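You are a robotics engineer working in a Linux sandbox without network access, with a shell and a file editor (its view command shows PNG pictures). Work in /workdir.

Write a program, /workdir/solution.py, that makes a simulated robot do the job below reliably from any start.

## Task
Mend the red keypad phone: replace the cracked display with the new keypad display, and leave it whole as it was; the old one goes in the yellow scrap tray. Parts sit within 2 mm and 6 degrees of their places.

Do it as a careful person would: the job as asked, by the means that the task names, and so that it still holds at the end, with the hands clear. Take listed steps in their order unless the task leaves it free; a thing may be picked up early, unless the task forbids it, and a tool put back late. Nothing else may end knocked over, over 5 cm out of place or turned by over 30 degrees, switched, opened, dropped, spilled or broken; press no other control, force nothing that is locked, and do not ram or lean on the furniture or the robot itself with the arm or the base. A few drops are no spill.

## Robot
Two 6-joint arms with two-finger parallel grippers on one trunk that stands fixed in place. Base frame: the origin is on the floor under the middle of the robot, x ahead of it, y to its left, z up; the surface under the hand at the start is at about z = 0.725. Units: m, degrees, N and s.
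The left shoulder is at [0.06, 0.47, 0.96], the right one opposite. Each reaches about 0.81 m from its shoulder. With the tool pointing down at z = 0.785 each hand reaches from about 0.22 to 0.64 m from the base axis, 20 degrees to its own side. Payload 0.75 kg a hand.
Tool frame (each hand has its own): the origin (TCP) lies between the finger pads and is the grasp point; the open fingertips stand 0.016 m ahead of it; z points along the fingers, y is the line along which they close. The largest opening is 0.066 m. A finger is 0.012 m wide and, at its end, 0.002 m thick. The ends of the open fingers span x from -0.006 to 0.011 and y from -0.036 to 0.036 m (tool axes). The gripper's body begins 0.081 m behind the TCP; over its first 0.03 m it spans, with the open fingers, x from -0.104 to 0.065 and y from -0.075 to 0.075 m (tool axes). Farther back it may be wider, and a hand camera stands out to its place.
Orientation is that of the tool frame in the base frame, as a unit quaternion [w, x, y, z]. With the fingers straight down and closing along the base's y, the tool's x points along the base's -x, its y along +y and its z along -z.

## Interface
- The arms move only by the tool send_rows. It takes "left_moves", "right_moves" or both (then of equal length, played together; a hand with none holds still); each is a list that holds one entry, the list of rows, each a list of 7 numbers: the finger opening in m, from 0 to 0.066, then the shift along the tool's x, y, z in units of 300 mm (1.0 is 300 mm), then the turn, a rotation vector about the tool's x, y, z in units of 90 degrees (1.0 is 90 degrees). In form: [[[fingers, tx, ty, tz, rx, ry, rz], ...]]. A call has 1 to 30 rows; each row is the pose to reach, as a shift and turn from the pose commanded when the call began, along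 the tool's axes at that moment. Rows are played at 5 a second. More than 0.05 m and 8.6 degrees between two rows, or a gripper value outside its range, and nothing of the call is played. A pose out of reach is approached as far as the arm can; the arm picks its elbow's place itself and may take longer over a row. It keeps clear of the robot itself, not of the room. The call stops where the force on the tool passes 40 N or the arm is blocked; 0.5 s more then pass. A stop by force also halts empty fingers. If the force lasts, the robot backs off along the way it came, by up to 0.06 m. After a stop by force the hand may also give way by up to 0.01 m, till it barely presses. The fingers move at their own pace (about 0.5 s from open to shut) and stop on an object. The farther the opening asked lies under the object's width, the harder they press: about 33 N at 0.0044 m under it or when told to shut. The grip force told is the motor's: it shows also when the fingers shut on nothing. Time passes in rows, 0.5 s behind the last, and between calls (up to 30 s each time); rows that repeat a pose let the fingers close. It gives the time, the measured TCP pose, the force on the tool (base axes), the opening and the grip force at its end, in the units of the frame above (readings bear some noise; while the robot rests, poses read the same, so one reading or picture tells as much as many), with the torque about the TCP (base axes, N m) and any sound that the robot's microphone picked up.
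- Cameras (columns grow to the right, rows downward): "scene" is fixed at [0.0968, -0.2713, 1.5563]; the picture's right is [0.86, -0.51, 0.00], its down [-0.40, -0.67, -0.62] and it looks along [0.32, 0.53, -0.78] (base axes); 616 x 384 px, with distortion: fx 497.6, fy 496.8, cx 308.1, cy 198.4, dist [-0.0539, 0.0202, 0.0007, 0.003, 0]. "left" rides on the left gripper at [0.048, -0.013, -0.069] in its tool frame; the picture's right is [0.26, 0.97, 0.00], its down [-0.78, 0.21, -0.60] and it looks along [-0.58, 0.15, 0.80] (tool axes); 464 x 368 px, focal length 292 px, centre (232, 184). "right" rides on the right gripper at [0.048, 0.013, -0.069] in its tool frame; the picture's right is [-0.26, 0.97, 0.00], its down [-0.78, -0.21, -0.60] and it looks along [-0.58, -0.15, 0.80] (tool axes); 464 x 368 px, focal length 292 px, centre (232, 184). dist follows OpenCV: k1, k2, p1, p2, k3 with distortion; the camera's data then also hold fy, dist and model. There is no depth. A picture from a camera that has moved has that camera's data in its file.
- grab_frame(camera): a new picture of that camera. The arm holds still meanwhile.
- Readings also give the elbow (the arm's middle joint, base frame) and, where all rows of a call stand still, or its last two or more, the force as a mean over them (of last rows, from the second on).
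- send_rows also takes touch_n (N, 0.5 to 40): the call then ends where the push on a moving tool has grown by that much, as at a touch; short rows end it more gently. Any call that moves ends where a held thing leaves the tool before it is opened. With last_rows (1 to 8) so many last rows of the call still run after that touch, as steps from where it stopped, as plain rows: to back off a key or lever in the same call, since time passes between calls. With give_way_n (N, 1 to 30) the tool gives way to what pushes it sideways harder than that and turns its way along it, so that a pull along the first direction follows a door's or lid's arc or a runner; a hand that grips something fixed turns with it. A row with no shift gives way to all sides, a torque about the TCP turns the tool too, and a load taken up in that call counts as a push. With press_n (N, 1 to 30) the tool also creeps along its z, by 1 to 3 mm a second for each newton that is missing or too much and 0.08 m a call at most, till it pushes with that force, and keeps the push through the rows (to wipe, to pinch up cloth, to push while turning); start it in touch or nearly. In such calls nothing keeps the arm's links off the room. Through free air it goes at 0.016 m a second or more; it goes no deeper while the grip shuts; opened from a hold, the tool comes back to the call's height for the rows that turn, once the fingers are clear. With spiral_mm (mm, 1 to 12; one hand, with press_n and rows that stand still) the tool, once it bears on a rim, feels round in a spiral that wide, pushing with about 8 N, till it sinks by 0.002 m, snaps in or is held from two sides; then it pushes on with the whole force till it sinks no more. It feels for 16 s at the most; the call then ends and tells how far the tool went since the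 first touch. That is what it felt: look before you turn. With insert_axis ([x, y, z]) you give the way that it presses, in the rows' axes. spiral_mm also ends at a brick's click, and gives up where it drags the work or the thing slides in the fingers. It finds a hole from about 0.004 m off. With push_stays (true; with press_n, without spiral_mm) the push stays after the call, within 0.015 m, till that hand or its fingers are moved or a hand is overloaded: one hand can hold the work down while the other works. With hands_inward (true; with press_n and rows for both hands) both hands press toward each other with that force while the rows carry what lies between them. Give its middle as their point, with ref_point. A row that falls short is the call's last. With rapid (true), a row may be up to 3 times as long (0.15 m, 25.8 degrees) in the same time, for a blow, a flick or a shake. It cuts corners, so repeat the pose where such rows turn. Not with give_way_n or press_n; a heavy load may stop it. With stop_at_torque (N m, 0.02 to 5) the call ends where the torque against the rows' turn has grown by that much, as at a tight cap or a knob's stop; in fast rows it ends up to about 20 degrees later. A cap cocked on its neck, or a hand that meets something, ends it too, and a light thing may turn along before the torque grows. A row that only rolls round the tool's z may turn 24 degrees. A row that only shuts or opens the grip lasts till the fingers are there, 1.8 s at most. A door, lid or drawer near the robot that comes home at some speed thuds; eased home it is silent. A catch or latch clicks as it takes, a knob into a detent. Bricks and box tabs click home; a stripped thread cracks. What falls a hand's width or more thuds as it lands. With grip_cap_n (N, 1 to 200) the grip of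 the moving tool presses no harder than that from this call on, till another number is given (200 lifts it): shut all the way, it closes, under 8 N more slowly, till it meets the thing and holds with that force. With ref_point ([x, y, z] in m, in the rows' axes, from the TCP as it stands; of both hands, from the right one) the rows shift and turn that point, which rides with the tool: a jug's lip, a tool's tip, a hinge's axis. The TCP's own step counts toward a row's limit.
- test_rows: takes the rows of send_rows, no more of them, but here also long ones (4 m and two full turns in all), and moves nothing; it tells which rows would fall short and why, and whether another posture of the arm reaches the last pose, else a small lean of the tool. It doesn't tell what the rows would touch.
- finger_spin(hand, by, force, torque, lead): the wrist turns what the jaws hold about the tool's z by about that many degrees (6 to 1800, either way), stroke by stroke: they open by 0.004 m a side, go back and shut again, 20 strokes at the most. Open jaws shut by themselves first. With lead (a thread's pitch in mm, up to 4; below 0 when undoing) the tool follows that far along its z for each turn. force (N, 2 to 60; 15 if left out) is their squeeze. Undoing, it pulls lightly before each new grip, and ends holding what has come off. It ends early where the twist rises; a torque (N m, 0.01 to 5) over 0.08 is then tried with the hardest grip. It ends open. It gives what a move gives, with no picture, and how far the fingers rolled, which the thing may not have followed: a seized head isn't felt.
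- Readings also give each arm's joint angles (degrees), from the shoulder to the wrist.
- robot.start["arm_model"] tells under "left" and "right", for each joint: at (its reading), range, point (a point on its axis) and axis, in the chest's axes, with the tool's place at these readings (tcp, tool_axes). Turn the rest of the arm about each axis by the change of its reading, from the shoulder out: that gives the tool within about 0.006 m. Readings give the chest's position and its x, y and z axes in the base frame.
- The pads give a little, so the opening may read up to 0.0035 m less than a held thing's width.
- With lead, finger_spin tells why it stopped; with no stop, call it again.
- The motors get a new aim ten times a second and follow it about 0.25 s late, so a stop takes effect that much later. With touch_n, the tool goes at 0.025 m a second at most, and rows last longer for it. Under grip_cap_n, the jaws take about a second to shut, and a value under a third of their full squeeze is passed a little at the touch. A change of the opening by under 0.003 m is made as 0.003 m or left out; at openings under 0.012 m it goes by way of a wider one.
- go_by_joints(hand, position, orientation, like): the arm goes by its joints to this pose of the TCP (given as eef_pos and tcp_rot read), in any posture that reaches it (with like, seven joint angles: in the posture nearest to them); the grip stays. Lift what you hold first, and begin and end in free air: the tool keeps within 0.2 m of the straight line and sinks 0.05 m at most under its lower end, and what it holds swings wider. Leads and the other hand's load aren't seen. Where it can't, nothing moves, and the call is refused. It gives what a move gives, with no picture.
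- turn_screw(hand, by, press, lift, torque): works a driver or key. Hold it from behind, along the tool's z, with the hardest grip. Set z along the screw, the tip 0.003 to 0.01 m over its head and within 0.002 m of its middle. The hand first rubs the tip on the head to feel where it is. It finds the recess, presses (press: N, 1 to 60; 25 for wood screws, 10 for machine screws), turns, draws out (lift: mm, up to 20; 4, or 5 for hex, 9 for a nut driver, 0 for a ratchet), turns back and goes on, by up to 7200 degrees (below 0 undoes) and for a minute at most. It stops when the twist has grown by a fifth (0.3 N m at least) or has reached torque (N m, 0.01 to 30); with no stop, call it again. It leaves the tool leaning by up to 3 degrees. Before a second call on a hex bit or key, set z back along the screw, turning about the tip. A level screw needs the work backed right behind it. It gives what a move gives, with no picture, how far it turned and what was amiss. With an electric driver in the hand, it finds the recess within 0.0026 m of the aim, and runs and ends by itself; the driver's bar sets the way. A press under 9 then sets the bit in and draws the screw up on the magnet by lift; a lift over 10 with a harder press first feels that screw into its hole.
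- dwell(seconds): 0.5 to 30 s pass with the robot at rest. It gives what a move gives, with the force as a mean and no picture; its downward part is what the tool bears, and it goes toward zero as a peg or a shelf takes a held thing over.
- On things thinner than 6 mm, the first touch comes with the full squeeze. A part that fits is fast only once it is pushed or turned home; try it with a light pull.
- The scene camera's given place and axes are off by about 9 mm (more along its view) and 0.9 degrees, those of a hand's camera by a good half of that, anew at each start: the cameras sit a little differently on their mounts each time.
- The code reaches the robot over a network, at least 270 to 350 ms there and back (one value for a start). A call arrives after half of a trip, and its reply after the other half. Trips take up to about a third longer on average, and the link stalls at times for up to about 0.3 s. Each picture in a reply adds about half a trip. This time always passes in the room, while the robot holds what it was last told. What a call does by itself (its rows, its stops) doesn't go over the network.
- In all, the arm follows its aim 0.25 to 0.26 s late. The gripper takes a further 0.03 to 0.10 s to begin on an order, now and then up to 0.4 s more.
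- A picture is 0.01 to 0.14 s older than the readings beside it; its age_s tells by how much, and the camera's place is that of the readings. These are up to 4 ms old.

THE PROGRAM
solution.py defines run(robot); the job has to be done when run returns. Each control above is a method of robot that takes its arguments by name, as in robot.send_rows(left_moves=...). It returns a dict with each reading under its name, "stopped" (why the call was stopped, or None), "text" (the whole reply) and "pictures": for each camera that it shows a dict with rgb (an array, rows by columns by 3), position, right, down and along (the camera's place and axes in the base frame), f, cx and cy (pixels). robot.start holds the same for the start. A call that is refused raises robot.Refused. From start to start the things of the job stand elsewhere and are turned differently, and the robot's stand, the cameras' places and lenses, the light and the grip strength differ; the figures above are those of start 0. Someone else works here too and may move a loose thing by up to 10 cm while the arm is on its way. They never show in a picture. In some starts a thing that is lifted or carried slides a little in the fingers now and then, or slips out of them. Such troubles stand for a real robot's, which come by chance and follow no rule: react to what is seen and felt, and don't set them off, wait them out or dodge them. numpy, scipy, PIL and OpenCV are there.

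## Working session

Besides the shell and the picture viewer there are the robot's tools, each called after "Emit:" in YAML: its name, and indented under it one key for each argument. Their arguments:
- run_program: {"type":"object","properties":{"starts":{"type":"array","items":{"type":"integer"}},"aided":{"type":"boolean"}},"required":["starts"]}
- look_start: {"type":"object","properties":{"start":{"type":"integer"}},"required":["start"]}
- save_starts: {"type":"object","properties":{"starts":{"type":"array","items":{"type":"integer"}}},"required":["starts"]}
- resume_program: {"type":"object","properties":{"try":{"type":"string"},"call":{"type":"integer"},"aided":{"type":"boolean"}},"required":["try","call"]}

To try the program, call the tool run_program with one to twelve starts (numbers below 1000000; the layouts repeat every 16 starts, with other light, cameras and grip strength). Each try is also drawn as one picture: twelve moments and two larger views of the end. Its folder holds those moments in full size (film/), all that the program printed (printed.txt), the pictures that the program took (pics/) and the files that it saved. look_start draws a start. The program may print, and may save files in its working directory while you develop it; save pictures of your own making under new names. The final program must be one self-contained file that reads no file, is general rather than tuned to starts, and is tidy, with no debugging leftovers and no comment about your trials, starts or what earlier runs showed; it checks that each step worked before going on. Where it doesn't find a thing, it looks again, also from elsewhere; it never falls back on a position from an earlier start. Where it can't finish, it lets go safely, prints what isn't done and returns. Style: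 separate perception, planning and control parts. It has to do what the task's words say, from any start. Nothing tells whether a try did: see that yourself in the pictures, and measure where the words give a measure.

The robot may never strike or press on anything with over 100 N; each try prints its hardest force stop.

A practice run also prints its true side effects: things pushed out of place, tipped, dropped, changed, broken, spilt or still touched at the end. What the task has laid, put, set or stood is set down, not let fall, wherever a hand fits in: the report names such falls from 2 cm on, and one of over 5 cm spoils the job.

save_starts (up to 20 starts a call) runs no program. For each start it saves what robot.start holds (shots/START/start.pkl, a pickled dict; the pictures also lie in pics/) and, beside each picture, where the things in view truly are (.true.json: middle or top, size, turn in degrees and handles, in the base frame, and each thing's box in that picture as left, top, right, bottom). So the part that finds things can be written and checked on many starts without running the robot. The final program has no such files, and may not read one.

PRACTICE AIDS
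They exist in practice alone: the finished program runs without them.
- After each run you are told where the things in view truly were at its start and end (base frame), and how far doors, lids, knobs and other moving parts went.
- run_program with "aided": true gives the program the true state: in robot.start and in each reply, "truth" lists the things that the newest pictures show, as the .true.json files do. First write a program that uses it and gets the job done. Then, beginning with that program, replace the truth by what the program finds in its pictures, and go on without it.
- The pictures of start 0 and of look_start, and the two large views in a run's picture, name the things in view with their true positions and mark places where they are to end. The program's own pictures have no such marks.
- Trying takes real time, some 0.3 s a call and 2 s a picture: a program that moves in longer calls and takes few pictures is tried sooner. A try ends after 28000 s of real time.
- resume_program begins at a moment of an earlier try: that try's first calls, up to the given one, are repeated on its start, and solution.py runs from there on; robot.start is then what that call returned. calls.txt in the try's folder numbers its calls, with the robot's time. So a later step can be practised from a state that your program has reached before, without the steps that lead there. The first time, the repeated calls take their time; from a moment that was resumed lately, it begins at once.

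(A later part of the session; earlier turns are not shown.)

View /workdir/tmp/m0.png

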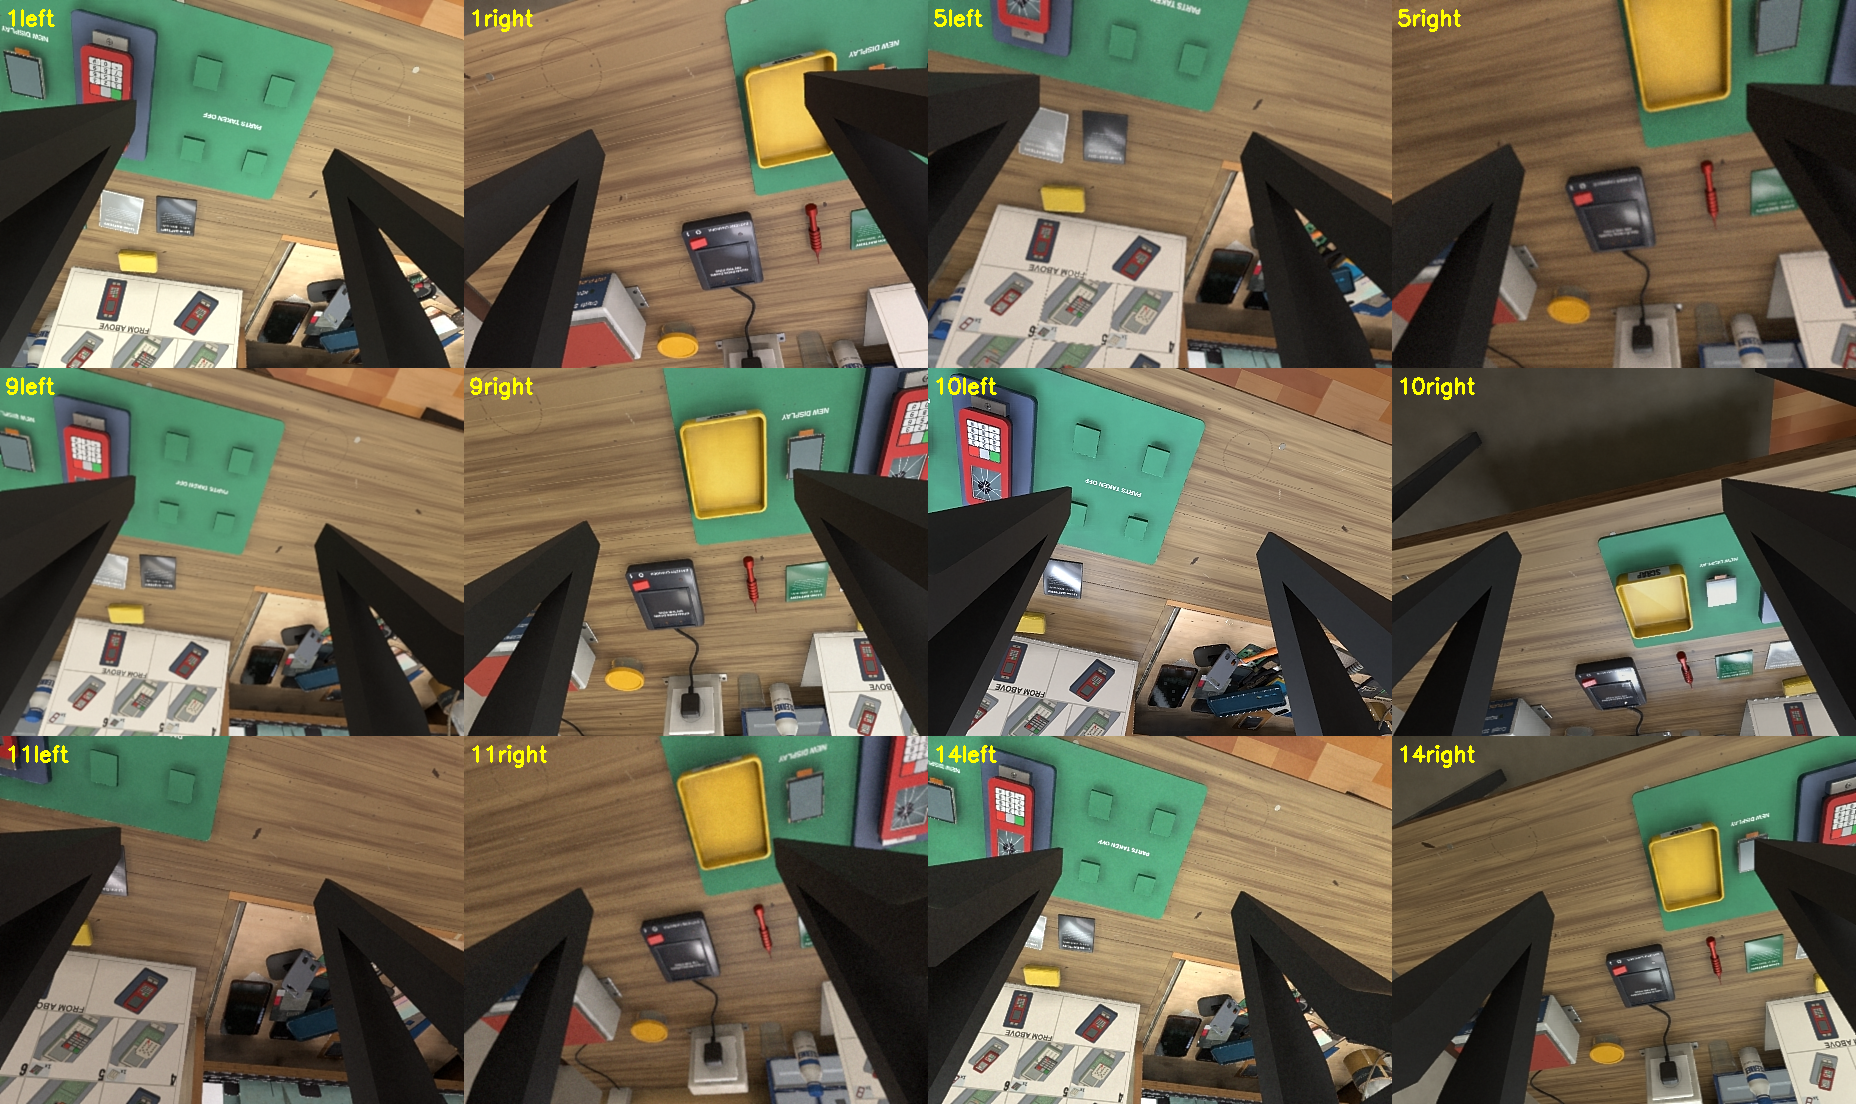

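View /workdir/tmp/m1.png

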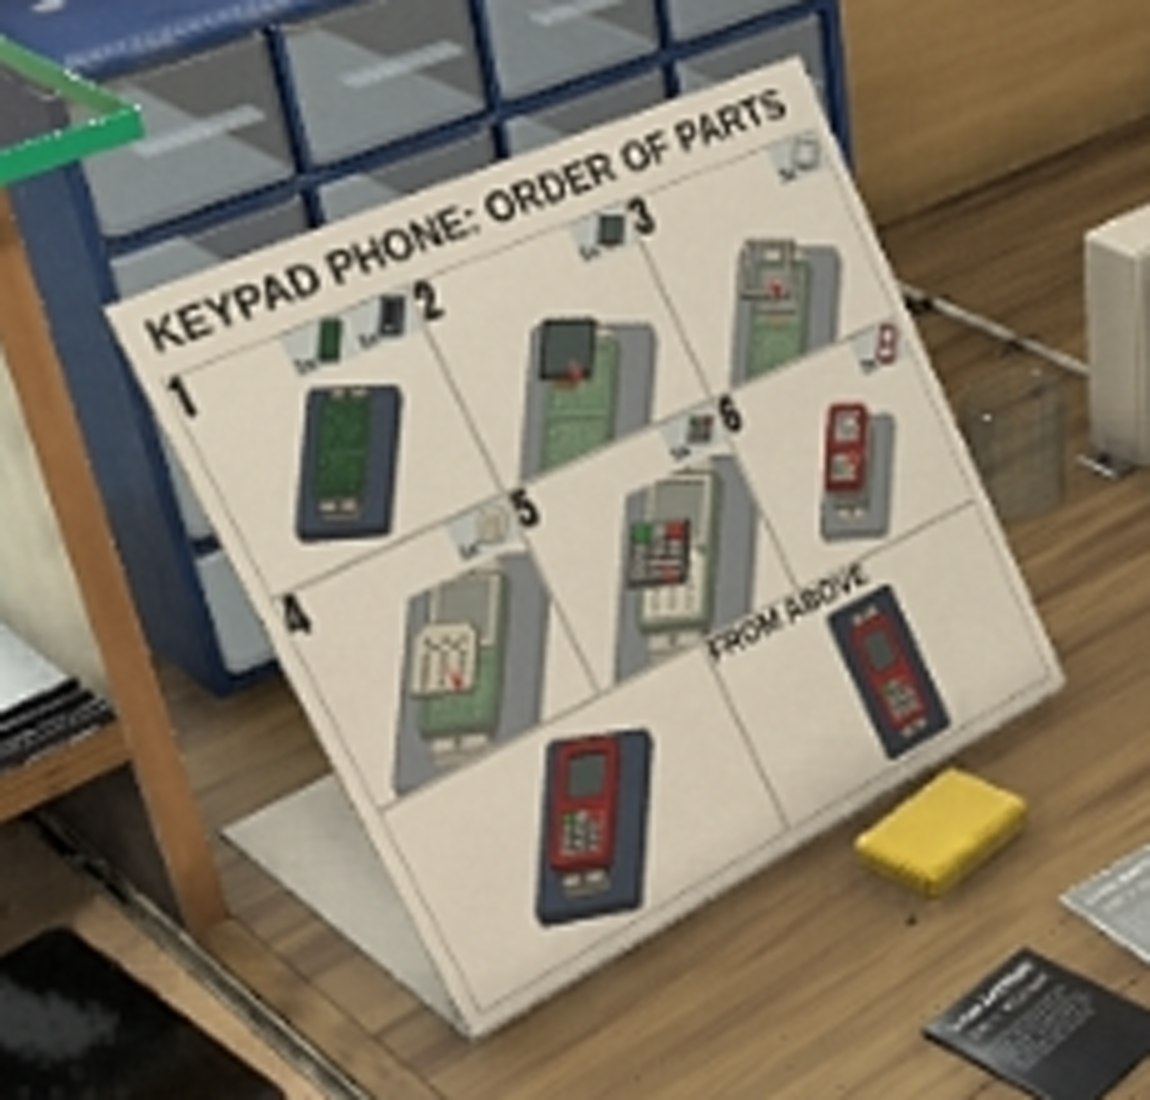

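```bash
cd /workdir; mkdir -p dev; cat > dev/base.py <<'E'
import numpy as np, cv2, pickle, time
from scipy.spatial.transform import Rotation as Rot
np.set_printoptions(precision=4, suppress=True, linewidth=160)
DOWN = np.diag([-1.0, 1.0, -1.0])
def q2R(q): return Rot.from_quat([q[1], q[2], q[3], q[0]]).as_matrix()
def rv(v): return Rot.from_rotvec(np.radians(v)).as_matrix()
class Arm:
    def __init__(s, robot, hand):
        s.robot, s.hand = robot, hand
        s.last = robot.start
        s.p, s.R = s.meas()
        s.g = min(0.066, s.last[hand+'_opening']+0.0001)
    def meas(s):
        return np.array(s.last[s.hand+'_eef_pos']), q2R(s.last[s.hand+'_tcp_rot'])
    def go(s, p=None, R=None, g=None, step=0.03, astep=7, hold=0, verbose=True, **kw):
        p = s.p if p is None else np.array(p, float); R = s.R if R is None else R
        g = s.g if g is None else g
        d = s.R.T @ (p - s.p); w = Rot.from_matrix(s.R.T @ R).as_rotvec(degrees=True)
        n = max(1, int(np.ceil(max(np.linalg.norm(d)/step, np.linalg.norm(w)/astep))))
        n = min(n, 30-hold)
        rows = [[g, *(d*k/n/0.3), *(w*k/n/90)] for k in range(1, n+1)]
        rows += [rows[-1]]*hold
        s.last = s.robot.send_rows(**{s.hand+'_moves': [[list(map(float,r)) for r in rows]]}, **kw)
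        s.p, s.R, s.g = p, R, g
        if verbose: s.show()
        return s.last
    def show(s):
        mp, mR = s.meas(); h=s.hand; L=s.last
        print(f"t={L['time_s']} cmd", s.p, 'err mm', np.round((mp-s.p)*1e3,1), 'deg', np.round(Rot.from_matrix(mR@s.R.T).as_rotvec(degrees=True),2), 'F', L[h+'_ft_force'], 'op', L[h+'_opening'], L[h+'_grip_force'], 'stop', L['stopped'])
LOG=[]
def snap(robot, cam, name):
    r = robot.grab_frame(camera=cam)
    pickle.dump(r, open(f'{name}.pkl','wb'))
    return r
def truth(r, name):
    for t in r['truth']:
        if t['name']==name: return t
E
cat > dev/e1.py <<'E'
def run(robot):
    print(robot.start.keys())
    print(robot.start['truth'] if not isinstance(robot.start['truth'],list) else robot.start['truth'][:2])
    c = np.array([0.47,0.07,0.764])
    A = Arm(robot,'left')
    r = A.go(c+[0,0,0.15], DOWN)
    print(r.keys()); print(r['text'])
    r = snap(robot,'left','a0'); print(r.keys()); print(r['text'])
    A.go(c+[0,0,0.08], DOWN); snap(robot,'left','a1')
    A.go(c+[0,0,0.04], DOWN); snap(robot,'left','a2')
    A.go(c+[0.03,0,0.04], DOWN); snap(robot,'left','a3')
    A.go(c+[-0.04,0,0.04], DOWN); snap(robot,'left','a4')
    A.go(c+[0,0,0.08], DOWN)
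    A.go(c+[0,0,0.05], rv([0,30,0])@DOWN); snap(robot,'left','a5')
    A.go(c+[0,0,0.08], DOWN)
    A.go(c+[-0.02,-0.095,0.02], DOWN); snap(robot,'left','a6')
    A.go(c+[0,0,0.12], DOWN)
    A.go(c+[0.12,0.06,0.16], rv([0,-25,0])@DOWN); snap(robot,'left','a7')
    A.go(c+[0.19,0.06,0.15], rv([0,-25,0])@DOWN); snap(robot,'left','a8')
    A.go(c+[0.19,0.0,0.17], rv([0,-25,0])@DOWN); snap(robot,'left','a9')
    A.go(c+[0,0.14,0.12], DOWN); snap(robot,'left','a10')
    A.go(g=0.03); snap(robot,'left','a11')
    A.go(g=0.0); snap(robot,'left','a12')
E
cat dev/base.py dev/e1.py > solution.py
```

```text
(no output)
```

Emit:
run_program:
  starts: [1]
  aided: true

```text
start 1: the program ran to its end; ended at 34 s after 29 calls; force stops 0; side effects: none; picture: runs/003_start1/film.png
truly, at the start (base frame, m): new keypad display middle [0.467, -0.025, 0.738], turned -90.0 degrees; grey keypad middle [0.443, 0.07, 0.763], turned -90.0 degrees; keypad phone body middle [0.47, 0.07, 0.753], turned -90.0 degrees; steel display bezel middle [0.492, 0.07, 0.76], turned -90.0 degrees; red front cover middle [0.47, 0.07, 0.76], turned -90.0 degrees; cracked display middle [0.492, 0.07, 0.758], turned -90.0 degrees; scrap top [0.47, -0.11, 0.733], turned -90.0 degrees; yellow scrap tray middle [0.47, -0.11, 0.74], turned -90.0 degrees; phone vice middle [0.47, 0.07, 0.742], turned -90.0 degrees; green repair mat middle [0.47, 0.07, 0.73], turned -90.0 degrees; charger switch middle [0.625, -0.25, 0.747], turned to -12.0 degrees (shut -12.0, open 12.0); battery charger middle [0.67, -0.22, 0.737], turned -90.0 degrees; red screwdriver middle [0.67, -0.087, 0.732], turned -86.0 degrees; spare battery middle [0.65, 0.165, 0.727], turned -84.0 degrees;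 spare battery middle [0.662, 0.08, 0.727], turned -93.0 degrees; spare battery middle [0.674, -0.005, 0.727], turned -88.0 degrees
truly, at the end (base frame, m): new keypad display middle [0.467, -0.025, 0.738], turned -90.0 degrees; grey keypad middle [0.443, 0.07, 0.763], turned -90.0 degrees; keypad phone body middle [0.47, 0.07, 0.753], turned -90.0 degrees; steel display bezel middle [0.492, 0.07, 0.76], turned -90.0 degrees; red front cover middle [0.47, 0.07, 0.76], turned -90.0 degrees; cracked display middle [0.492, 0.07, 0.758], turned -90.0 degrees; scrap top [0.47, -0.11, 0.733], turned -90.0 degrees; phone vice middle [0.47, 0.07, 0.742], turned -90.0 degrees; green repair mat middle [0.47, 0.07, 0.73], turned -90.0 degrees; yellow scrap tray middle [0.47, -0.11, 0.74], turned -90.0 degrees; spare battery middle [0.65, 0.165, 0.727], turned -84.0 degrees; spare battery middle [0.662, 0.08, 0.727], turned -93.0 degrees; charger switch middle [0.625, -0.25, 0.747], turned to -12.0 degrees (shut -12.0, open 12.0); spare battery middle [0.674, -0.005, 0.727], turned -88.0 degrees; yellow cleaning sponge middle [0.765, 0.115, 0.733]; battery charger middle [0.67, -0.22, 0.737], turned -90.0 degrees
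truly, parts that move: charger switch turns from -12 (shut) to 12 (open) degrees: -12 at the start, -12 to -12 on the way, -12 at the end
 angles: [44.0, 52.1, 0.0, 34.4, 0.0, 93.7, 43.8]
left_elbow: [0.2569, 0.2799, 1.097]
right_eef_pos: [0.3748, -0.1828, 0.9679]
right_tcp_rot: [-0.009, -0.002, 1.0, -0.009]
right_ft_force: [-1.4, -0.4, -0.4]
right_moment: [-0.03, -0.05, 0.0]
right_opening: 0.0659
right_grip_force: 0.0
right_joint angles: [42.4, 15.6, 0.0, 86.9, 0.0, 78.9, 42.2]
right_elbow: [0.162, -0.3771, 1.2329]
left joints allow a turn about the tool's z of: [220.0, -130.0]
chest position: [-0.0002, -0.0001, 0.9599]
chest axes: [[1.0, 0.0, 0.0], [0.0, 1.0, 0.0], [0.0, 0.0, 1.0]]
dict_keys(['stopped', 'text', 'taken', 'truth', 'pictures'])
taken
t=4.0 cmd [0.47  0.07  0.844] err mm [4.  0.5 7. ] deg [-0.34 -0.46 -0.11] F [0.8, -0.7, 1.3] op 0.0659 0.0 stop None
t=5.9 cmd [0.47  0.07  0.804] err mm [4.2 0.  7.1] deg [-0.34 -0.46 -0.11] F [1.0, -0.6, 0.9] op 0.0659 0.1 stop None
t=7.7 cmd [0.5   0.07  0.804] err mm [-1.6 -1.   1.5] deg [0.11 0.11 0.23] F [-5.7, 5.1, -0.4] op 0.0659 0.0 stop None
t=9.8 cmd [0.43  0.07  0.804] err mm [ 0.5  0.8 -9.4] deg [ 0.69  0.57 -0.34] F [4.3, -3.8, -2.3] op 0.0659 0.1 stop None
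t=11.6 cmd [0.47  0.07  0.844] err mm [-1.1  0.1  0.6] deg [0.11 0.   0.23] F [-4.9, 5.1, 0.0] op 0.0659 0.1 stop None
t=13.1 cmd [0.47  0.07  0.814] err mm [-1.  -0.9 16.4] deg [  0.17 -18.52   0.19] F [1.2, -0.7, -0.2] op 0.0659 0.0 stop None
t=15.6 cmd [0.47  0.07  0.844] err mm [-10.7   2.4   6.6] deg [  0.58 -17.49  -0.23] F [4.0, -4.3, -1.1] op 0.0659 0.1 stop None
t=17.4 cmd [ 0.45  -0.025  0.784] err mm [12.2  2.9 13.7] deg [  0.23 -18.42   0.  ] F [-4.5, 6.8, -0.8] op 0.0659 0.1 stop None
t=19.8 cmd [0.47  0.07  0.884] err mm [-23.4  -0.6   5.3] deg [  0.46 -17.95   0.  ] F [3.2, -5.2, -0.6] op 0.0659 0.2 stop None
t=21.7 cmd [0.59  0.13  0.924] err mm [-43.4  -0.7  40.2] deg [  0.44 -17.31  -0.37] F [4.4, -4.2, 0.2] op 0.0659 0.0 stop None
t=23.9 cmd [0.66  0.13  0.914] err mm [-46.1   2.1  72. ] deg [ -0.25 -17.92   0.06] F [-5.6, 4.9, -1.4] op 0.0659 0.1 stop None
t=26.0 cmd [0.66  0.07  0.934] err mm [-48.5   2.8  73.7] deg [ -0.41 -18.33   0.26] F [-2.8, 3.1, -0.9] op 0.0659 0.0 stop None
t=29.6 cmd [0.47  0.21  0.884] err mm [-24.9  -0.4   8.6] deg [  0.   -18.06   0.12] F [2.4, -1.0, -0.3] op 0.0659 0.1 stop None
t=31.5 cmd [0.47  0.21  0.884] err mm [-25.3  -0.5   8.6] deg [ -0.12 -17.95   0.12] F [3.3, -2.2, -0.5] op 0.03 0.1 stop None
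t=33.3 cmd [0.47  0.21  0.884] err mm [-26.    0.1   8.5] deg [ -0.12 -17.83   0.35] F [0.3, -0.5, -1.6] op 0.0 26.1 stop None
```

```bash
cd /workdir; ls runs/003_start1 runs/003_start1/pics; cat runs/003_start1/calls.txt | cut -c1-200; head -c 3500 runs/003_start1/printed.txt
```

```text
runs/003_start1:
a0.pkl
a1.pkl
a10.pkl
a11.pkl
a12.pkl
a2.pkl
a3.pkl
a4.pkl
a5.pkl
a6.pkl
a7.pkl
a8.pkl
a9.pkl
calls.txt
film
film.png
pics
printed.txt
solution.py

runs/003_start1/pics:
000_left.json
000_left.png
000_right.json
000_right.png
000_scene.json
000_scene.png
002_left.json
002_left.png
004_left.json
004_left.png
007_left.json
007_left.png
009_left.json
009_left.png
011_left.json
011_left.png
015_left.json
015_left.png
019_left.json
019_left.png
022_left.json
022_left.png
025_left.json
025_left.png
027_left.json
027_left.png
030_left.json
030_left.png
032_left.json
032_left.png
034_left.json
034_left.png
1 1.9 s send_rows
2 2.4 s grab_frame
3 4.0 s send_rows
4 4.3 s grab_frame
5 5.9 s send_rows
6 6.2 s grab_frame
7 7.7 s send_rows
8 8.1 s grab_frame
9 9.8 s send_rows
10 10.1 s grab_frame
11 11.6 s send_rows
12 13.1 s send_rows
13 13.4 s grab_frame
14 15.6 s send_rows
15 17.4 s send_rows
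16 17.8 s grab_frame
17 19.8 s send_rows
18 21.7 s send_rows
19 22.1 s grab_frame
20 23.9 s send_rows
21 24.2 s grab_frame
22 26.0 s send_rows
23 26.5 s grab_frame
24 29.6 s send_rows
25 30.0 s grab_frame
26 31.5 s send_rows
27 31.8 s grab_frame
28 33.3 s send_rows
29 33.7 s grab_frame
dict_keys(['stopped', 'text', 'time_s', 'left_eef_pos', 'left_tcp_rot', 'left_ft_force', 'left_moment', 'left_opening', 'left_grip_force', 'left_joint angles', 'left_elbow', 'right_eef_pos', 'right_tcp_rot', 'right_ft_force', 'right_moment', 'right_opening', 'right_grip_force', 'right_joint angles', 'right_elbow', 'chest position', 'chest axes', 'truth', 'pictures', 'arm_model'])
[{'name': 'new keypad display', 'centre': [0.467, -0.025, 0.738], 'size': [0.036, 0.051, 0.005], 'yaw': -90.0, 'tilt': 0, 'foot_top_z': [0.736, 0.741]}, {'name': 'grey keypad', 'centre': [0.443, 0.07, 0.763], 'size': [0.038, 0.046, 0.005], 'yaw': -90.0, 'tilt': 0, 'foot_top_z': [0.76, 0.765]}]
t=1.9 cmd [0.47  0.07  0.914] err mm [2.  2.8 1.4] deg [ 0.11  0.11 -0.11] F [-5.1, 5.5, -1.4] op 0.0659 0.0 stop None
dict_keys(['stopped', 'text', 'time_s', 'left_eef_pos', 'left_tcp_rot', 'left_ft_force', 'left_moment', 'left_opening', 'left_grip_force', 'left_joint angles', 'left_elbow', 'right_eef_pos', 'right_tcp_rot', 'right_ft_force', 'right_moment', 'right_opening', 'right_grip_force', 'right_joint angles', 'right_elbow', "left joints allow a turn about the tool's z of", 'chest position', 'chest axes', 'truth', 'pictures'])
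time_s: 1.9
left_eef_pos: [0.472, 0.0728, 0.9154]
left_tcp_rot: [-0.001, 0.001, 1.0, 0.001]
left_ft_force: [-5.1, 5.5, -1.4]
left_moment: [0.01, 0.01, -0.03]
left_opening: 0.0659
left_grip_force: 0.0
left_joint angles: [44.0, 52.1, 0.0, 34.4, 0.0, 93.7, 43.8]
left_elbow: [0.2569, 0.2799, 1.097]
right_eef_pos: [0.3748, -0.1828, 0.9679]
right_tcp_rot: [-0.009, -0.002, 1.0, -0.009]
right_ft_force: [-1.4, -0.4, -0.4]
right_moment: [-0.03, -0.05, 0.0]
right_opening: 0.0659
right_grip_force: 0.0
right_joint angles: [42.4, 15.6, 0.0, 86.9, 0.0, 78.9, 42.2]
right_elbow: [0.162, -0.3771, 1.2329]
left joints allow a turn about the tool's z of: [220.0, -130.0]
chest position: [-0.0002, -0.0001, 0.9599]
chest axes: [[1.0, 0.0, 0.0], [0.0, 1.0, 0.0], [0.0, 0.0, 1.0]]
dict_keys(['stopped', 'text', 'taken', 'truth', 'pictures'])
taken
t=4.0 cmd [0.47  0.07  0.844] err mm [4.  0.5 7. ] deg [-0.34 -0.46 -0.11] F [0.8, -0.7, 1.3] op 0.0659 0.0 stop None
t=5.9 cmd [0.47  0.07  0.804] err mm [4.2 0.  7.1] deg [-0.34 -0.46 -0.11] F [1.0, -0.6, 0.9] op 0.0659 0.1 stop None
t=7.7 cmd [0.5   0.07  0.804] err mm [-1.6 -1.   1.5] deg [0.11 0.11 0.23] F [-5.7, 5.1, -0.4] op 0.0659 0.0 stop None
t=9.8 cmd [0.43  0.07  0.804] err mm [ 0.5  0.8 -9.4] deg [ 0.69  0.57 -0.34] F [4.3, -3.8, -2.3] op 0.0659 0.1 stop None
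t=11.6 cmd [0.47  0.07  0.844] err mm [-1.1  0.1  0.6] deg [0.11 0.   0.23] F [-4.9, 5.1, 0.0] op 0.0659 0.1 stop None
t=13.1 cmd [0.47  0.07  0.814] err mm [-1.  -0.9 16.4] deg [  0.17 -18.52   0.19] F [1.2, -0.7, -0.2] op 0.0659 0.0 stop None
t=15.6 cmd [0.47  0.07  0.844] err mm [-10.7   2.4   6.6] deg [  0.58 -17.49  -0.23] F [4.0, -4.3, -1.1] op 0.0659 0.1 stop None
t=17.4 cmd [ 0.45  -0.025  0.784] err mm [12.2  2.9 13.7] deg [  0.23 -18.42   0.  ] F [-4.5, 6.8, -0.8] op 0.0659 0.1 stop None
t=19.8 cmd [0.47  0.07  0.884] err mm [-23.4  -0.6   5.3] deg [  0.46 -17.95   0.  ] F [3.2, -5.2, -0.6] op 0.0659 0.2 stop None
t=21.7 cmd [0.59  0.13  0.924] err mm [-43.4  -0.7  40.2] deg [  0.44 -17.31  -0.37] F [4.4, -4.2, 0.2] op 0.0659 0.0 stop None
t=23.9 cmd [0.66  0.13  0.914] err mm [-46.1   2.1  72. ] deg [ -0.25 -17.92   0.06] F [-5.6, 4.9, -1.4] op 0.0659 0.1 stop None
t=26.0 cmd [0.66  0.07  0.934] err mm [-48.5   2.8  73.7] deg [ -0.41 -18.33   0.26] 
```

```bash
cd /workdir; cat > dev/mont.py <<'E'
import sys,cv2,numpy as np,pickle,os
def load(f):
    if f.endswith('.pkl'):
        r=pickle.load(open(f,'rb')); p=r['pictures'] if 'pictures' in r else {'x':r}
        return list(p.values())[0]['rgb'][:,:,::-1].copy()
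    return cv2.imread(f)
def mont(files,out,cols=2,s=2,crop=None):
    ims=[]
    for f in files:
        im=load(f) if isinstance(f,str) else f
        if crop: im=im[crop[1]:crop[3],crop[0]:crop[2]]
        im=cv2.resize(im,None,fx=s,fy=s,interpolation=cv2.INTER_CUBIC)
        if isinstance(f,str): cv2.putText(im,os.path.basename(f)[:-4],(5,im.shape[0]-8),0,0.6,(0,255,255),2)
        ims.append(im)
    H=max(i.shape[0] for i in ims); W=max(i.shape[1] for i in ims)
    ims=[cv2.copyMakeBorder(i,0,H-i.shape[0],0,W-i.shape[1],cv2.BORDER_CONSTANT) for i in ims]
    while len(ims)%cols: ims.append(ims[0]*0)
    cv2.imwrite(out,np.vstack([np.hstack(ims[i:i+cols]) for i in range(0,len(ims),cols)]))
if __name__=='__main__':
    mont(sys.argv[4:],sys.argv[1],int(sys.argv[2]),float(sys.argv[3]))
E
cd runs/003_start1; python3 ../../dev/mont.py ../../tmp/m0.png 2 2 a1.pkl a2.pkl a3.pkl a4.pkl;  python3 ../../dev/mont.py ../../tmp/m1.png 3 1.3 a5.pkl a6.pkl a8.pkl a10.pkl a11.pkl a12.pkl
```

```text
(no output)
```

View /workdir/tmp/m0.png

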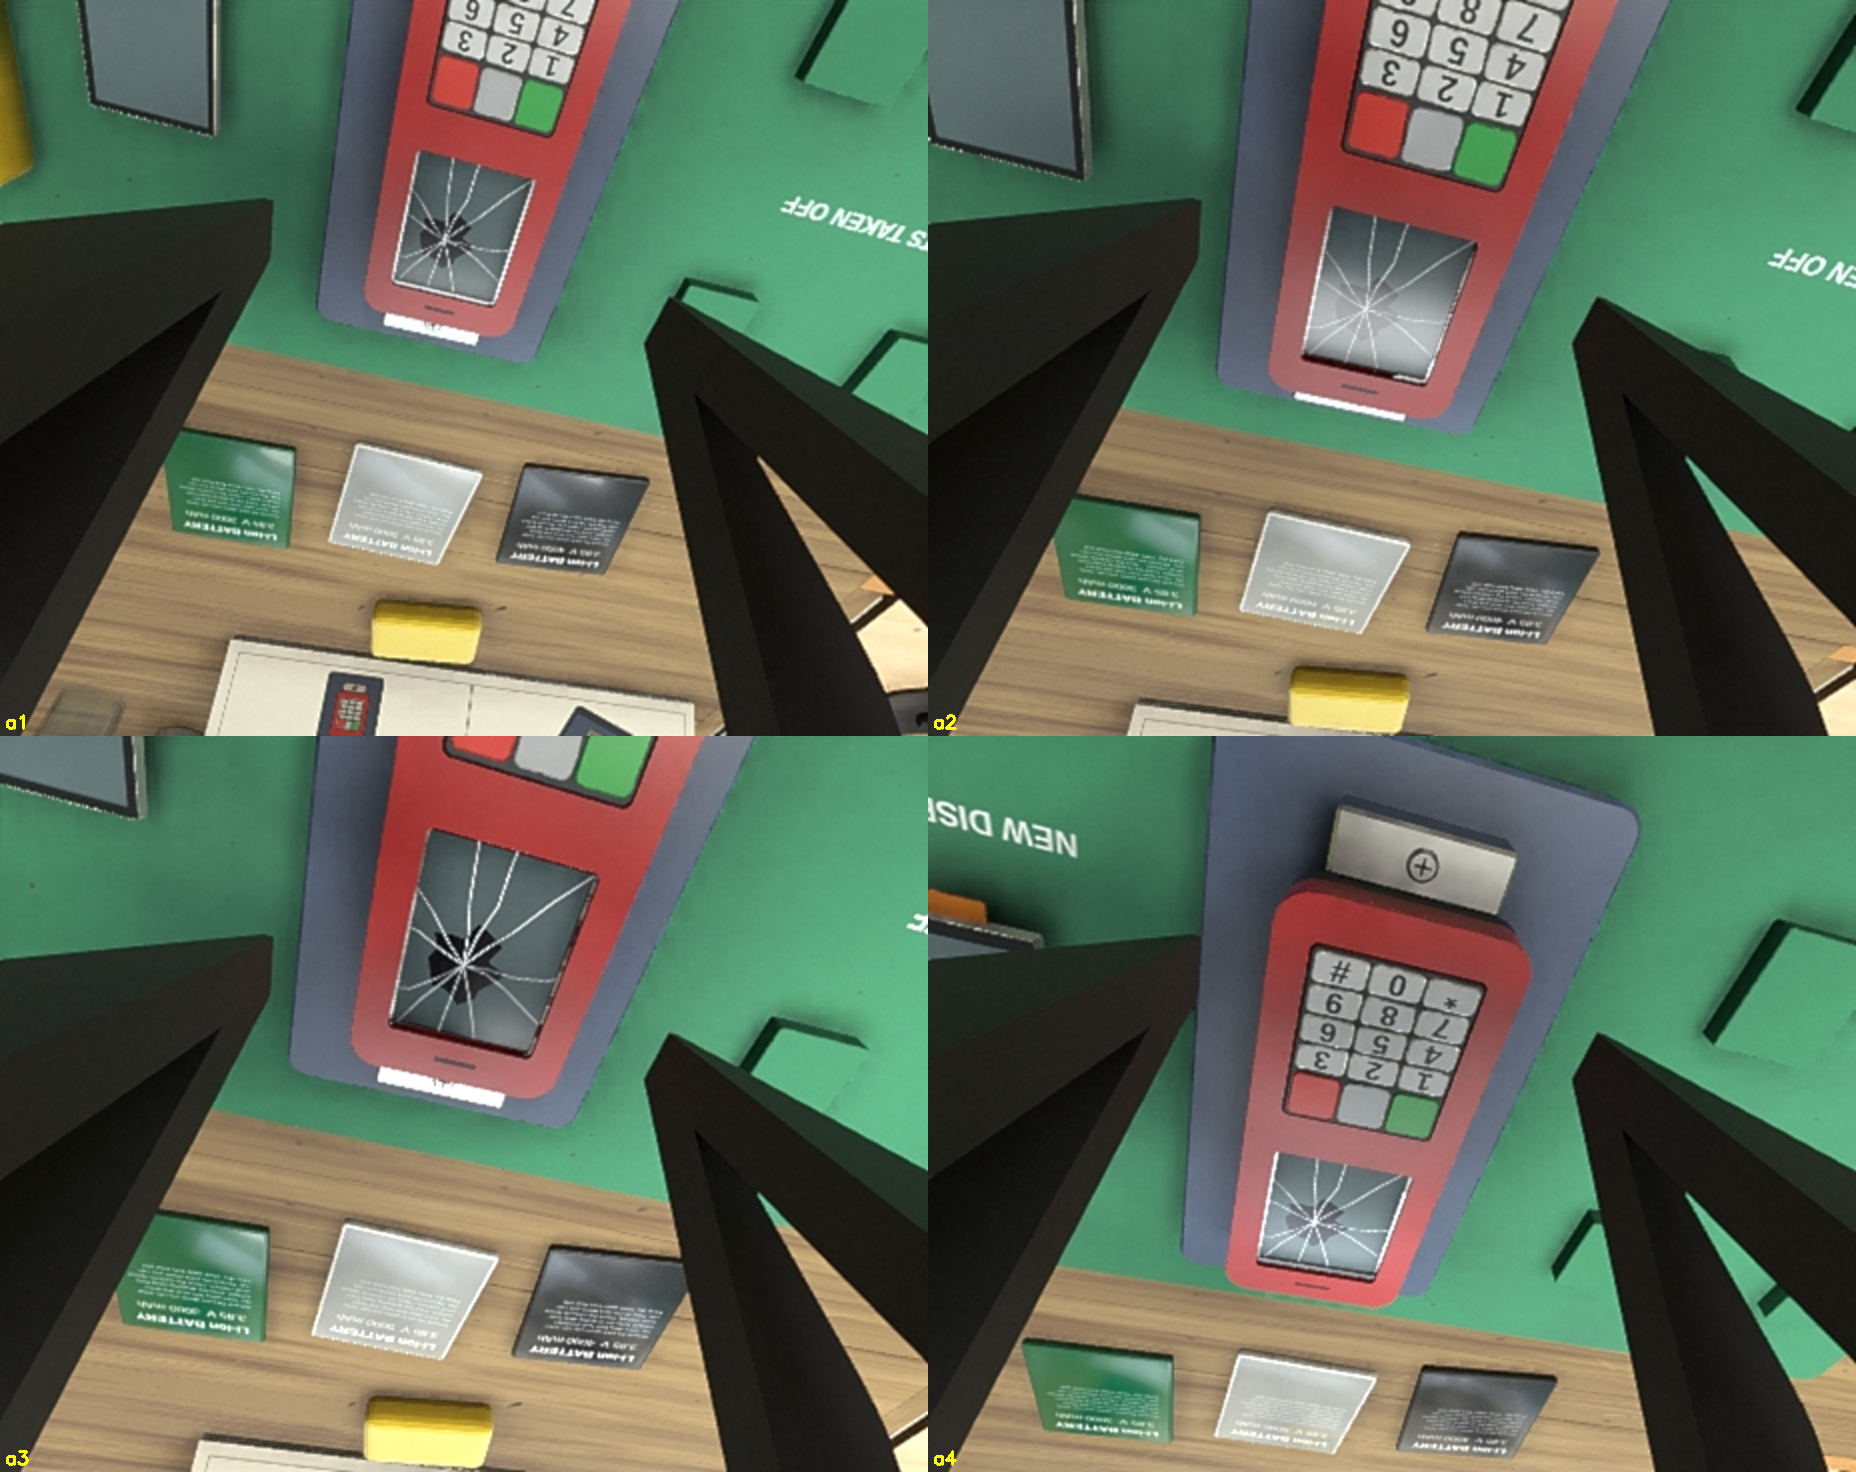

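View /workdir/tmp/m1.png

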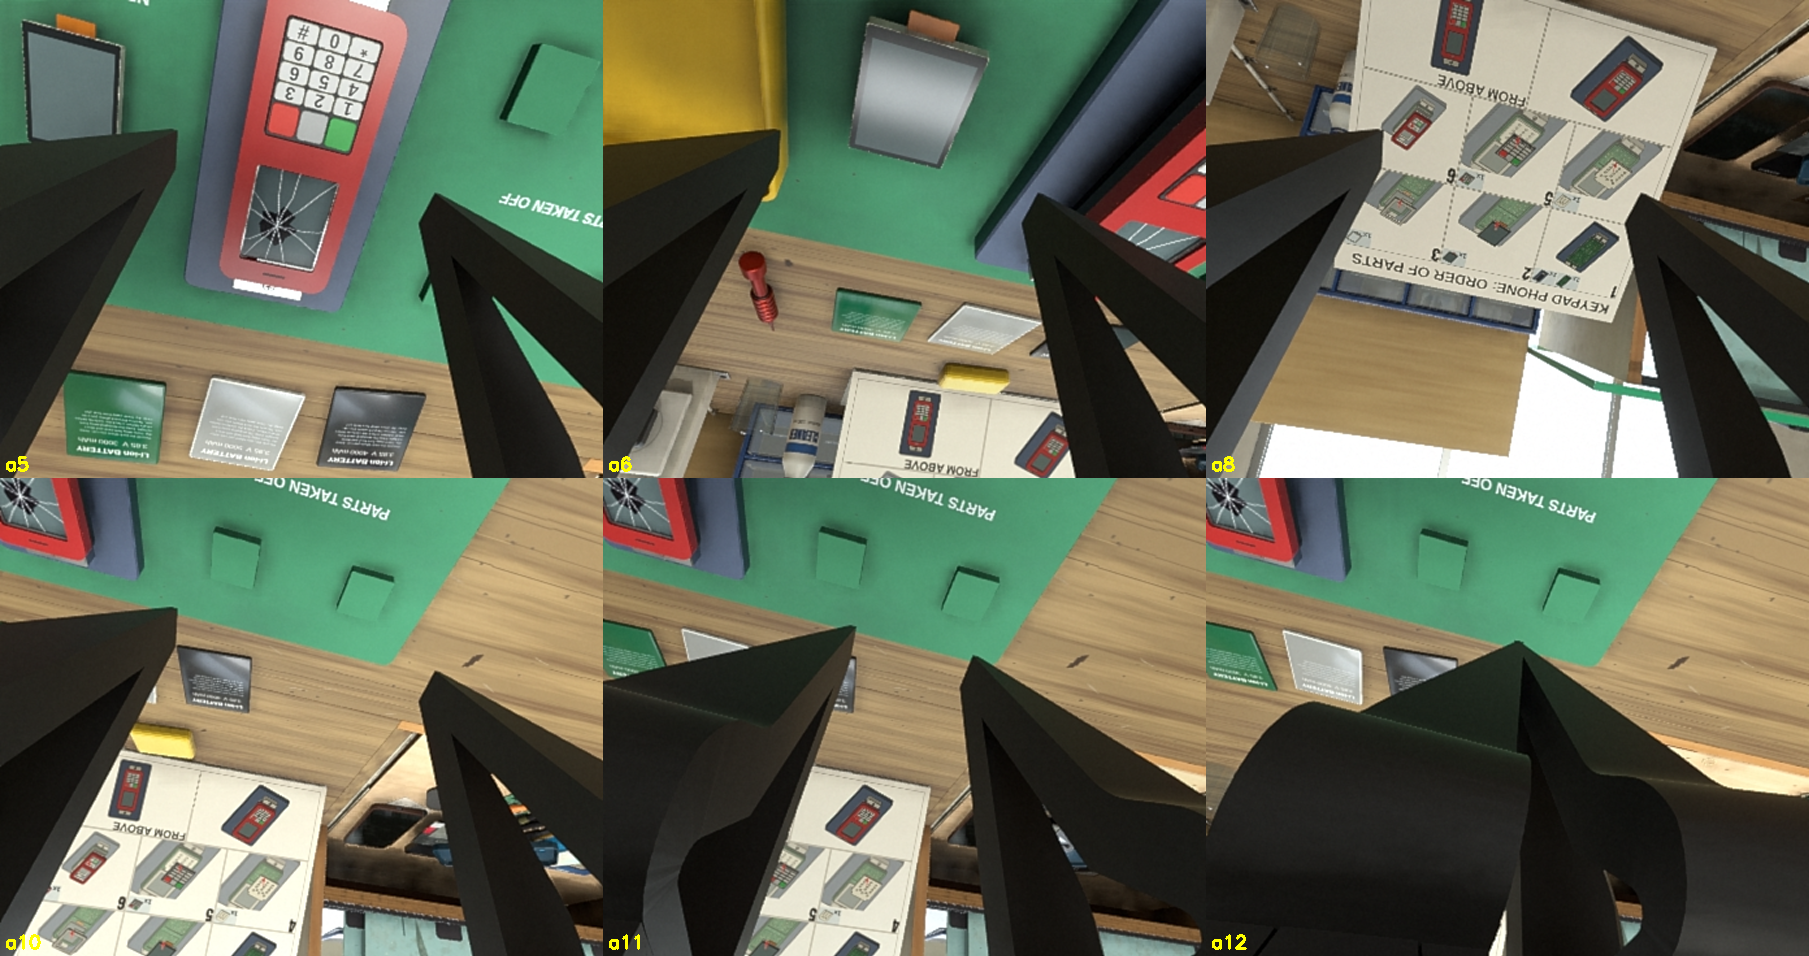

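```bash
cd /workdir
cat > dev/kin.py <<'E'
class Kin:
    """Forward and inverse kinematics from robot.start['arm_model'] (six moving joints)."""
    def __init__(s, start, hand):
        m = start['arm_model'][hand]
        keep = [i for i in range(7) if np.linalg.norm(m['axis'][i]) > 0.5]
        s.keep = keep
        s.q0 = np.radians(np.array(m['at'])[keep])
        s.lim = np.radians(np.array(m['range'])[keep])
        org = np.array(start['chest position'])
        s.pts = np.array(m['point'])[keep] + org
        ax = np.array(m['axis'])[keep]; s.ax = ax/np.linalg.norm(ax,axis=1)[:,None]
        s.p0 = np.array(m['tcp']) + org
        u,_,vt = np.linalg.svd(np.array(m['tool_axes']).T); s.R0 = u@vt
    def fk(s, q):
        R = np.eye(3); t = np.zeros(3); A=[]; P=[]
        for i in range(6):
            A.append(R@s.ax[i]); P.append(R@s.pts[i]+t)
            Ri = cv2.Rodrigues(s.ax[i]*(q[i]-s.q0[i]))[0]
            t = t + R@(s.pts[i]-Ri@s.pts[i]); R = R@Ri
        p = R@s.p0+t; A=np.array(A); P=np.array(P)
        J = np.vstack([np.cross(A, p-P).T, A.T])
        return p, R@s.R0, J
    def ik(s, p, R, q):
        q = np.array(q,float)
        for _ in range(60):
            pp,RR,J = s.fk(q)
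            e = np.r_[p-pp, cv2.Rodrigues(R@RR.T)[0].ravel()]
            if np.linalg.norm(e)<1e-7: break
            dq = np.linalg.solve(J.T@J+1e-6*np.eye(6), J.T@e)
            q += dq*min(1, 0.3/np.abs(dq).max())
        return q, np.linalg.norm(e)
E
cat > tmp/k.py <<'E'
exec(open('dev/base.py').read()); exec(open('dev/kin.py').read())
d=pickle.load(open('shots/1/start.pkl','rb'))
K=Kin(d,'left')
print(K.fk(K.q0)[:2], d['left_eef_pos'], q2R(d['left_tcp_rot']))
print(K.fk(np.radians([44.0, 52.1, 34.4, 0.0, 93.7, 43.8]))[:2])
print(np.degrees(K.ik(np.array([0.472, 0.0728, 0.9154]),q2R([-0.001, 0.001, 1.0, 0.001]),K.q0)[0]))
sh={'L':np.array([.06,.47,.96]),'R':np.array([.06,-.47,.96])}
def need(h,p,radial=False,Rm=0.59):
    for th in range(0,60):
        t=np.radians(th); dirn=np.array([1.,0]) if not radial else (p[:2]-sh[h][:2])/np.linalg.norm(p[:2]-sh[h][:2])
        w=p+0.216*np.r_[-np.sin(t)*dirn,np.cos(t)]
        if np.linalg.norm(w-sh[h])<Rm: return th
    return 99
for xy in [(.37,.17),(.47,.07),(.37,.02),(.32,.02),(.37,.12),(.42,.07),(.37,-.03),(.47,-.03),(.52,.12),(.42,.12),(.42,.17),(.42,-.03)]:
    c=np.r_[xy,0.79]
    print(xy,*[f"{h}: disp {need(h,c+[.024,0,0]):2d} new {need(h,c+[0,-.095,-.02]):2d} tray {need(h,c+[0,-.18,-.02],True):2d} pad {need(h,c+[-.05,.1,-.02]):2d}/{need(h,c+[-.05,.1,-.02],True):2d}  |" for h in 'LR'])
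E
python3 tmp/k.py; python3 - <<'E'
import cv2,numpy as np
for i in range(16):
    print(i,[round(cv2.Laplacian(cv2.GaussianBlur(cv2.imread(f'/workdir/shots/{i}/pics/000_{c}.png',0),(0,0),0.6),cv2.CV_32F).std(),1) for c in ('left','right')],end='; ')
E
```

```text
(array([0.3725, 0.1887, 1.0002]), array([[-0.9999,  0.0039, -0.0164],
       [ 0.0036,  0.9999,  0.015 ],
       [ 0.0165,  0.0149, -0.9998]])) [0.3727, 0.1888, 1.0003] [[-0.9999  0.0041 -0.016 ]
 [ 0.0039  0.9999  0.016 ]
 [ 0.016   0.016  -0.9997]]
(array([0.4713, 0.0725, 0.9157]), array([[-1.    ,  0.0028, -0.0018],
       [ 0.0027,  1.    ,  0.0025],
       [ 0.0018,  0.0025, -1.    ]]))
[43.925  52.2124 34.2422  0.0268 93.7327 43.7696]
(0.37, 0.17) L: disp  0 new  0 tray  0 pad  0/ 0  | R: disp 99 new 23 tray  0 pad 99/99  |
(0.47, 0.07) L: disp  1 new 25 tray 34 pad  0/ 0  | R: disp 99 new  7 tray  0 pad 99/43  |
(0.37, 0.02) L: disp  0 new 23 tray 32 pad  0/ 0  | R: disp  3 new  0 tray  0 pad 99/15  |
(0.32, 0.02) L: disp  0 new 10 tray 26 pad  0/ 0  | R: disp  0 new  0 tray  0 pad 99/10  |
(0.37, 0.12) L: disp  0 new  0 tray  7 pad  0/ 0  | R: disp 99 new  0 tray  0 pad 99/44  |
(0.42, 0.07) L: disp  0 new 11 tray 26 pad  0/ 0  | R: disp 43 new  0 tray  0 pad 99/35  |
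(0.37, -0.03) L: disp  7 new 99 tray 48 pad  0/ 0  | R: disp  0 new  0 tray  0 pad  7/ 3  |
(0.47, -0.03) L: disp 35 new 99 tray 99 pad  0/ 0  | R: disp 12 new  0 tray  0 pad 35/16  |
(0.52, 0.12) L: disp  3 new 20 tray 32 pad  0/ 0  | R: disp 99 new 41 tray  8 pad 99/99  |
(0.42, 0.12) L: disp  0 new  0 tray 14 pad  0/ 0  | R: disp 99 new 11 tray  0 pad 99/52  |
(0.42, 0.17) L: disp  0 new  0 tray  3 pad  0/ 0  | R: disp 99 new 39 tray  0 pad 99/99  |
(0.42, -0.03) L: disp 20 new 99 tray 59 pad  0/ 0  | R: disp  0 new  0 tray  0 pad 20/ 9  |
0 [np.float32(7.2), np.float32(15.9)]; 1 [np.float32(13.6), np.float32(9.3)]; 2 [np.float32(10.5), np.float32(13.8)]; 3 [np.float32(20.8), np.float32(12.3)]; 4 [np.float32(6.2), np.float32(6.8)]; 5 [np.float32(8.4), np.float32(5.5)]; 6 [np.float32(11.7), np.float32(10.2)]; 7 [np.float32(14.1), np.float32(9.4)]; 8 [np.float32(11.2), np.float32(17.8)]; 9 [np.float32(9.1), np.float32(12.1)]; 10 [np.float32(21.0), np.float32(11.4)]; 11 [np.float32(8.8), np.float32(7.3)]; 12 [np.float32(12.5), np.float32(12.1)]; 13 [np.float32(8.2), np.float32(8.6)]; 14 [np.float32(17.1), np.float32(11.6)]; 15 [np.float32(11.3), np.float32(8.3)]; 
```

```bash
cd /workdir; cat >> dev/base.py <<'E'
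def tool(lean=0, yaw=0, flip=True):
    return rv([0,0,yaw])@rv([0,-lean,0])@(np.diag([1.,-1,-1]) if flip else DOWN)
def flip(A, p):
    s = 1 if A.hand=='left' else -1
    A.go(p, DOWN)
    A.go(R=A.R@rv([0,0,90*s]), astep=8); A.go(R=A.R@rv([0,0,90*s]), astep=8)
E
sed -i "s/        if verbose: s.show()/        if verbose: s.show()\n        extra=[l for l in s.last['text'].split('\\\\n') if not l.startswith(('left','right','chest','time_s'))]\n        if extra: print('   TEXT', extra)/" dev/base.py
cat > dev/e2.py <<'E'
def run(robot):
    c = np.array([0.37,0.17,0.764])
    A = Arm(robot,'left'); B = Arm(robot,'right')
    B.go([0.30,-0.25,1.0], DOWN)
    # card
    A.go(c+[0.17,0.10,0.17], tool(10,flip=False)); snap(robot,'left','c0')
    A.go(c+[0.25,0.10,0.17], tool(10,flip=False)); snap(robot,'left','c1')
    A.go(c+[0.25,0.03,0.17], tool(15,flip=False)); snap(robot,'left','c2')
    A.go(c+[0.25,0.17,0.17], tool(10,flip=False)); snap(robot,'left','c3')
    A.go(c+[0.0,0.0,0.15], DOWN)
    n=0
    for d,R in [([-0.05,0,0.12],DOWN),([-0.06,0,0.06],DOWN),([-0.06,0,0.035],DOWN),([-0.03,0,0.05],tool(-20,flip=False)),([0.0,0,0.07],tool(-30,flip=False)),([0.0,0.1,0.1],tool(-30,flip=False)),([0.0,-0.09,0.03],tool(-15,flip=False)),([0,0,0.05],tool(0,60,False)),([0,0,0.05],tool(0,-60,False))]:
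        A.go(c+d,R); snap(robot,'left',f'b{n}'); n+=1
    flip(A, c+[0,0,0.15])
    for d,R in [([0,0,0.15],tool(20)),([0,0,0.08],tool(20)),([0,0,0.035],tool(20)),([0.022,0,0.035],tool(20)),([0.04,0,0.04],tool(0)),([0.07,0,0.04],tool(0)),([-0.03,0,0.05],tool(30)),([-0.02,-0.095,0.05],tool(20)),([-0.01,-0.095,0.02],tool(20)),([-0.02,0.0,0.1],tool(20)),([-0.02,0.14,0.1],tool(20)),([-0.06,0.1,0.02],tool(20)),([0.04,0.1,0.02],tool(20)),([0,0,0.06],tool(20))]:
        A.go(c+d,R); snap(robot,'left',f'b{n}'); n+=1
    # stiction test
    out=[]
    p0=A.p.copy()
    for ax in range(3):
        for v in list(range(2,22,2))+list(range(18,-22,-2))+list(range(-18,2,2)):
            d=np.zeros(3); d[ax]=v*1e-3
            r=A.go(p0+d,verbose=False)
            out.append((A.p.copy(),A.R.copy(),{k:v for k,v in r.items() if k not in('pictures','truth')}))
    pickle.dump(out,open('stic.pkl','wb'))
E
cat dev/base.py dev/e2.py > solution.py
```

```text
(no output)
```

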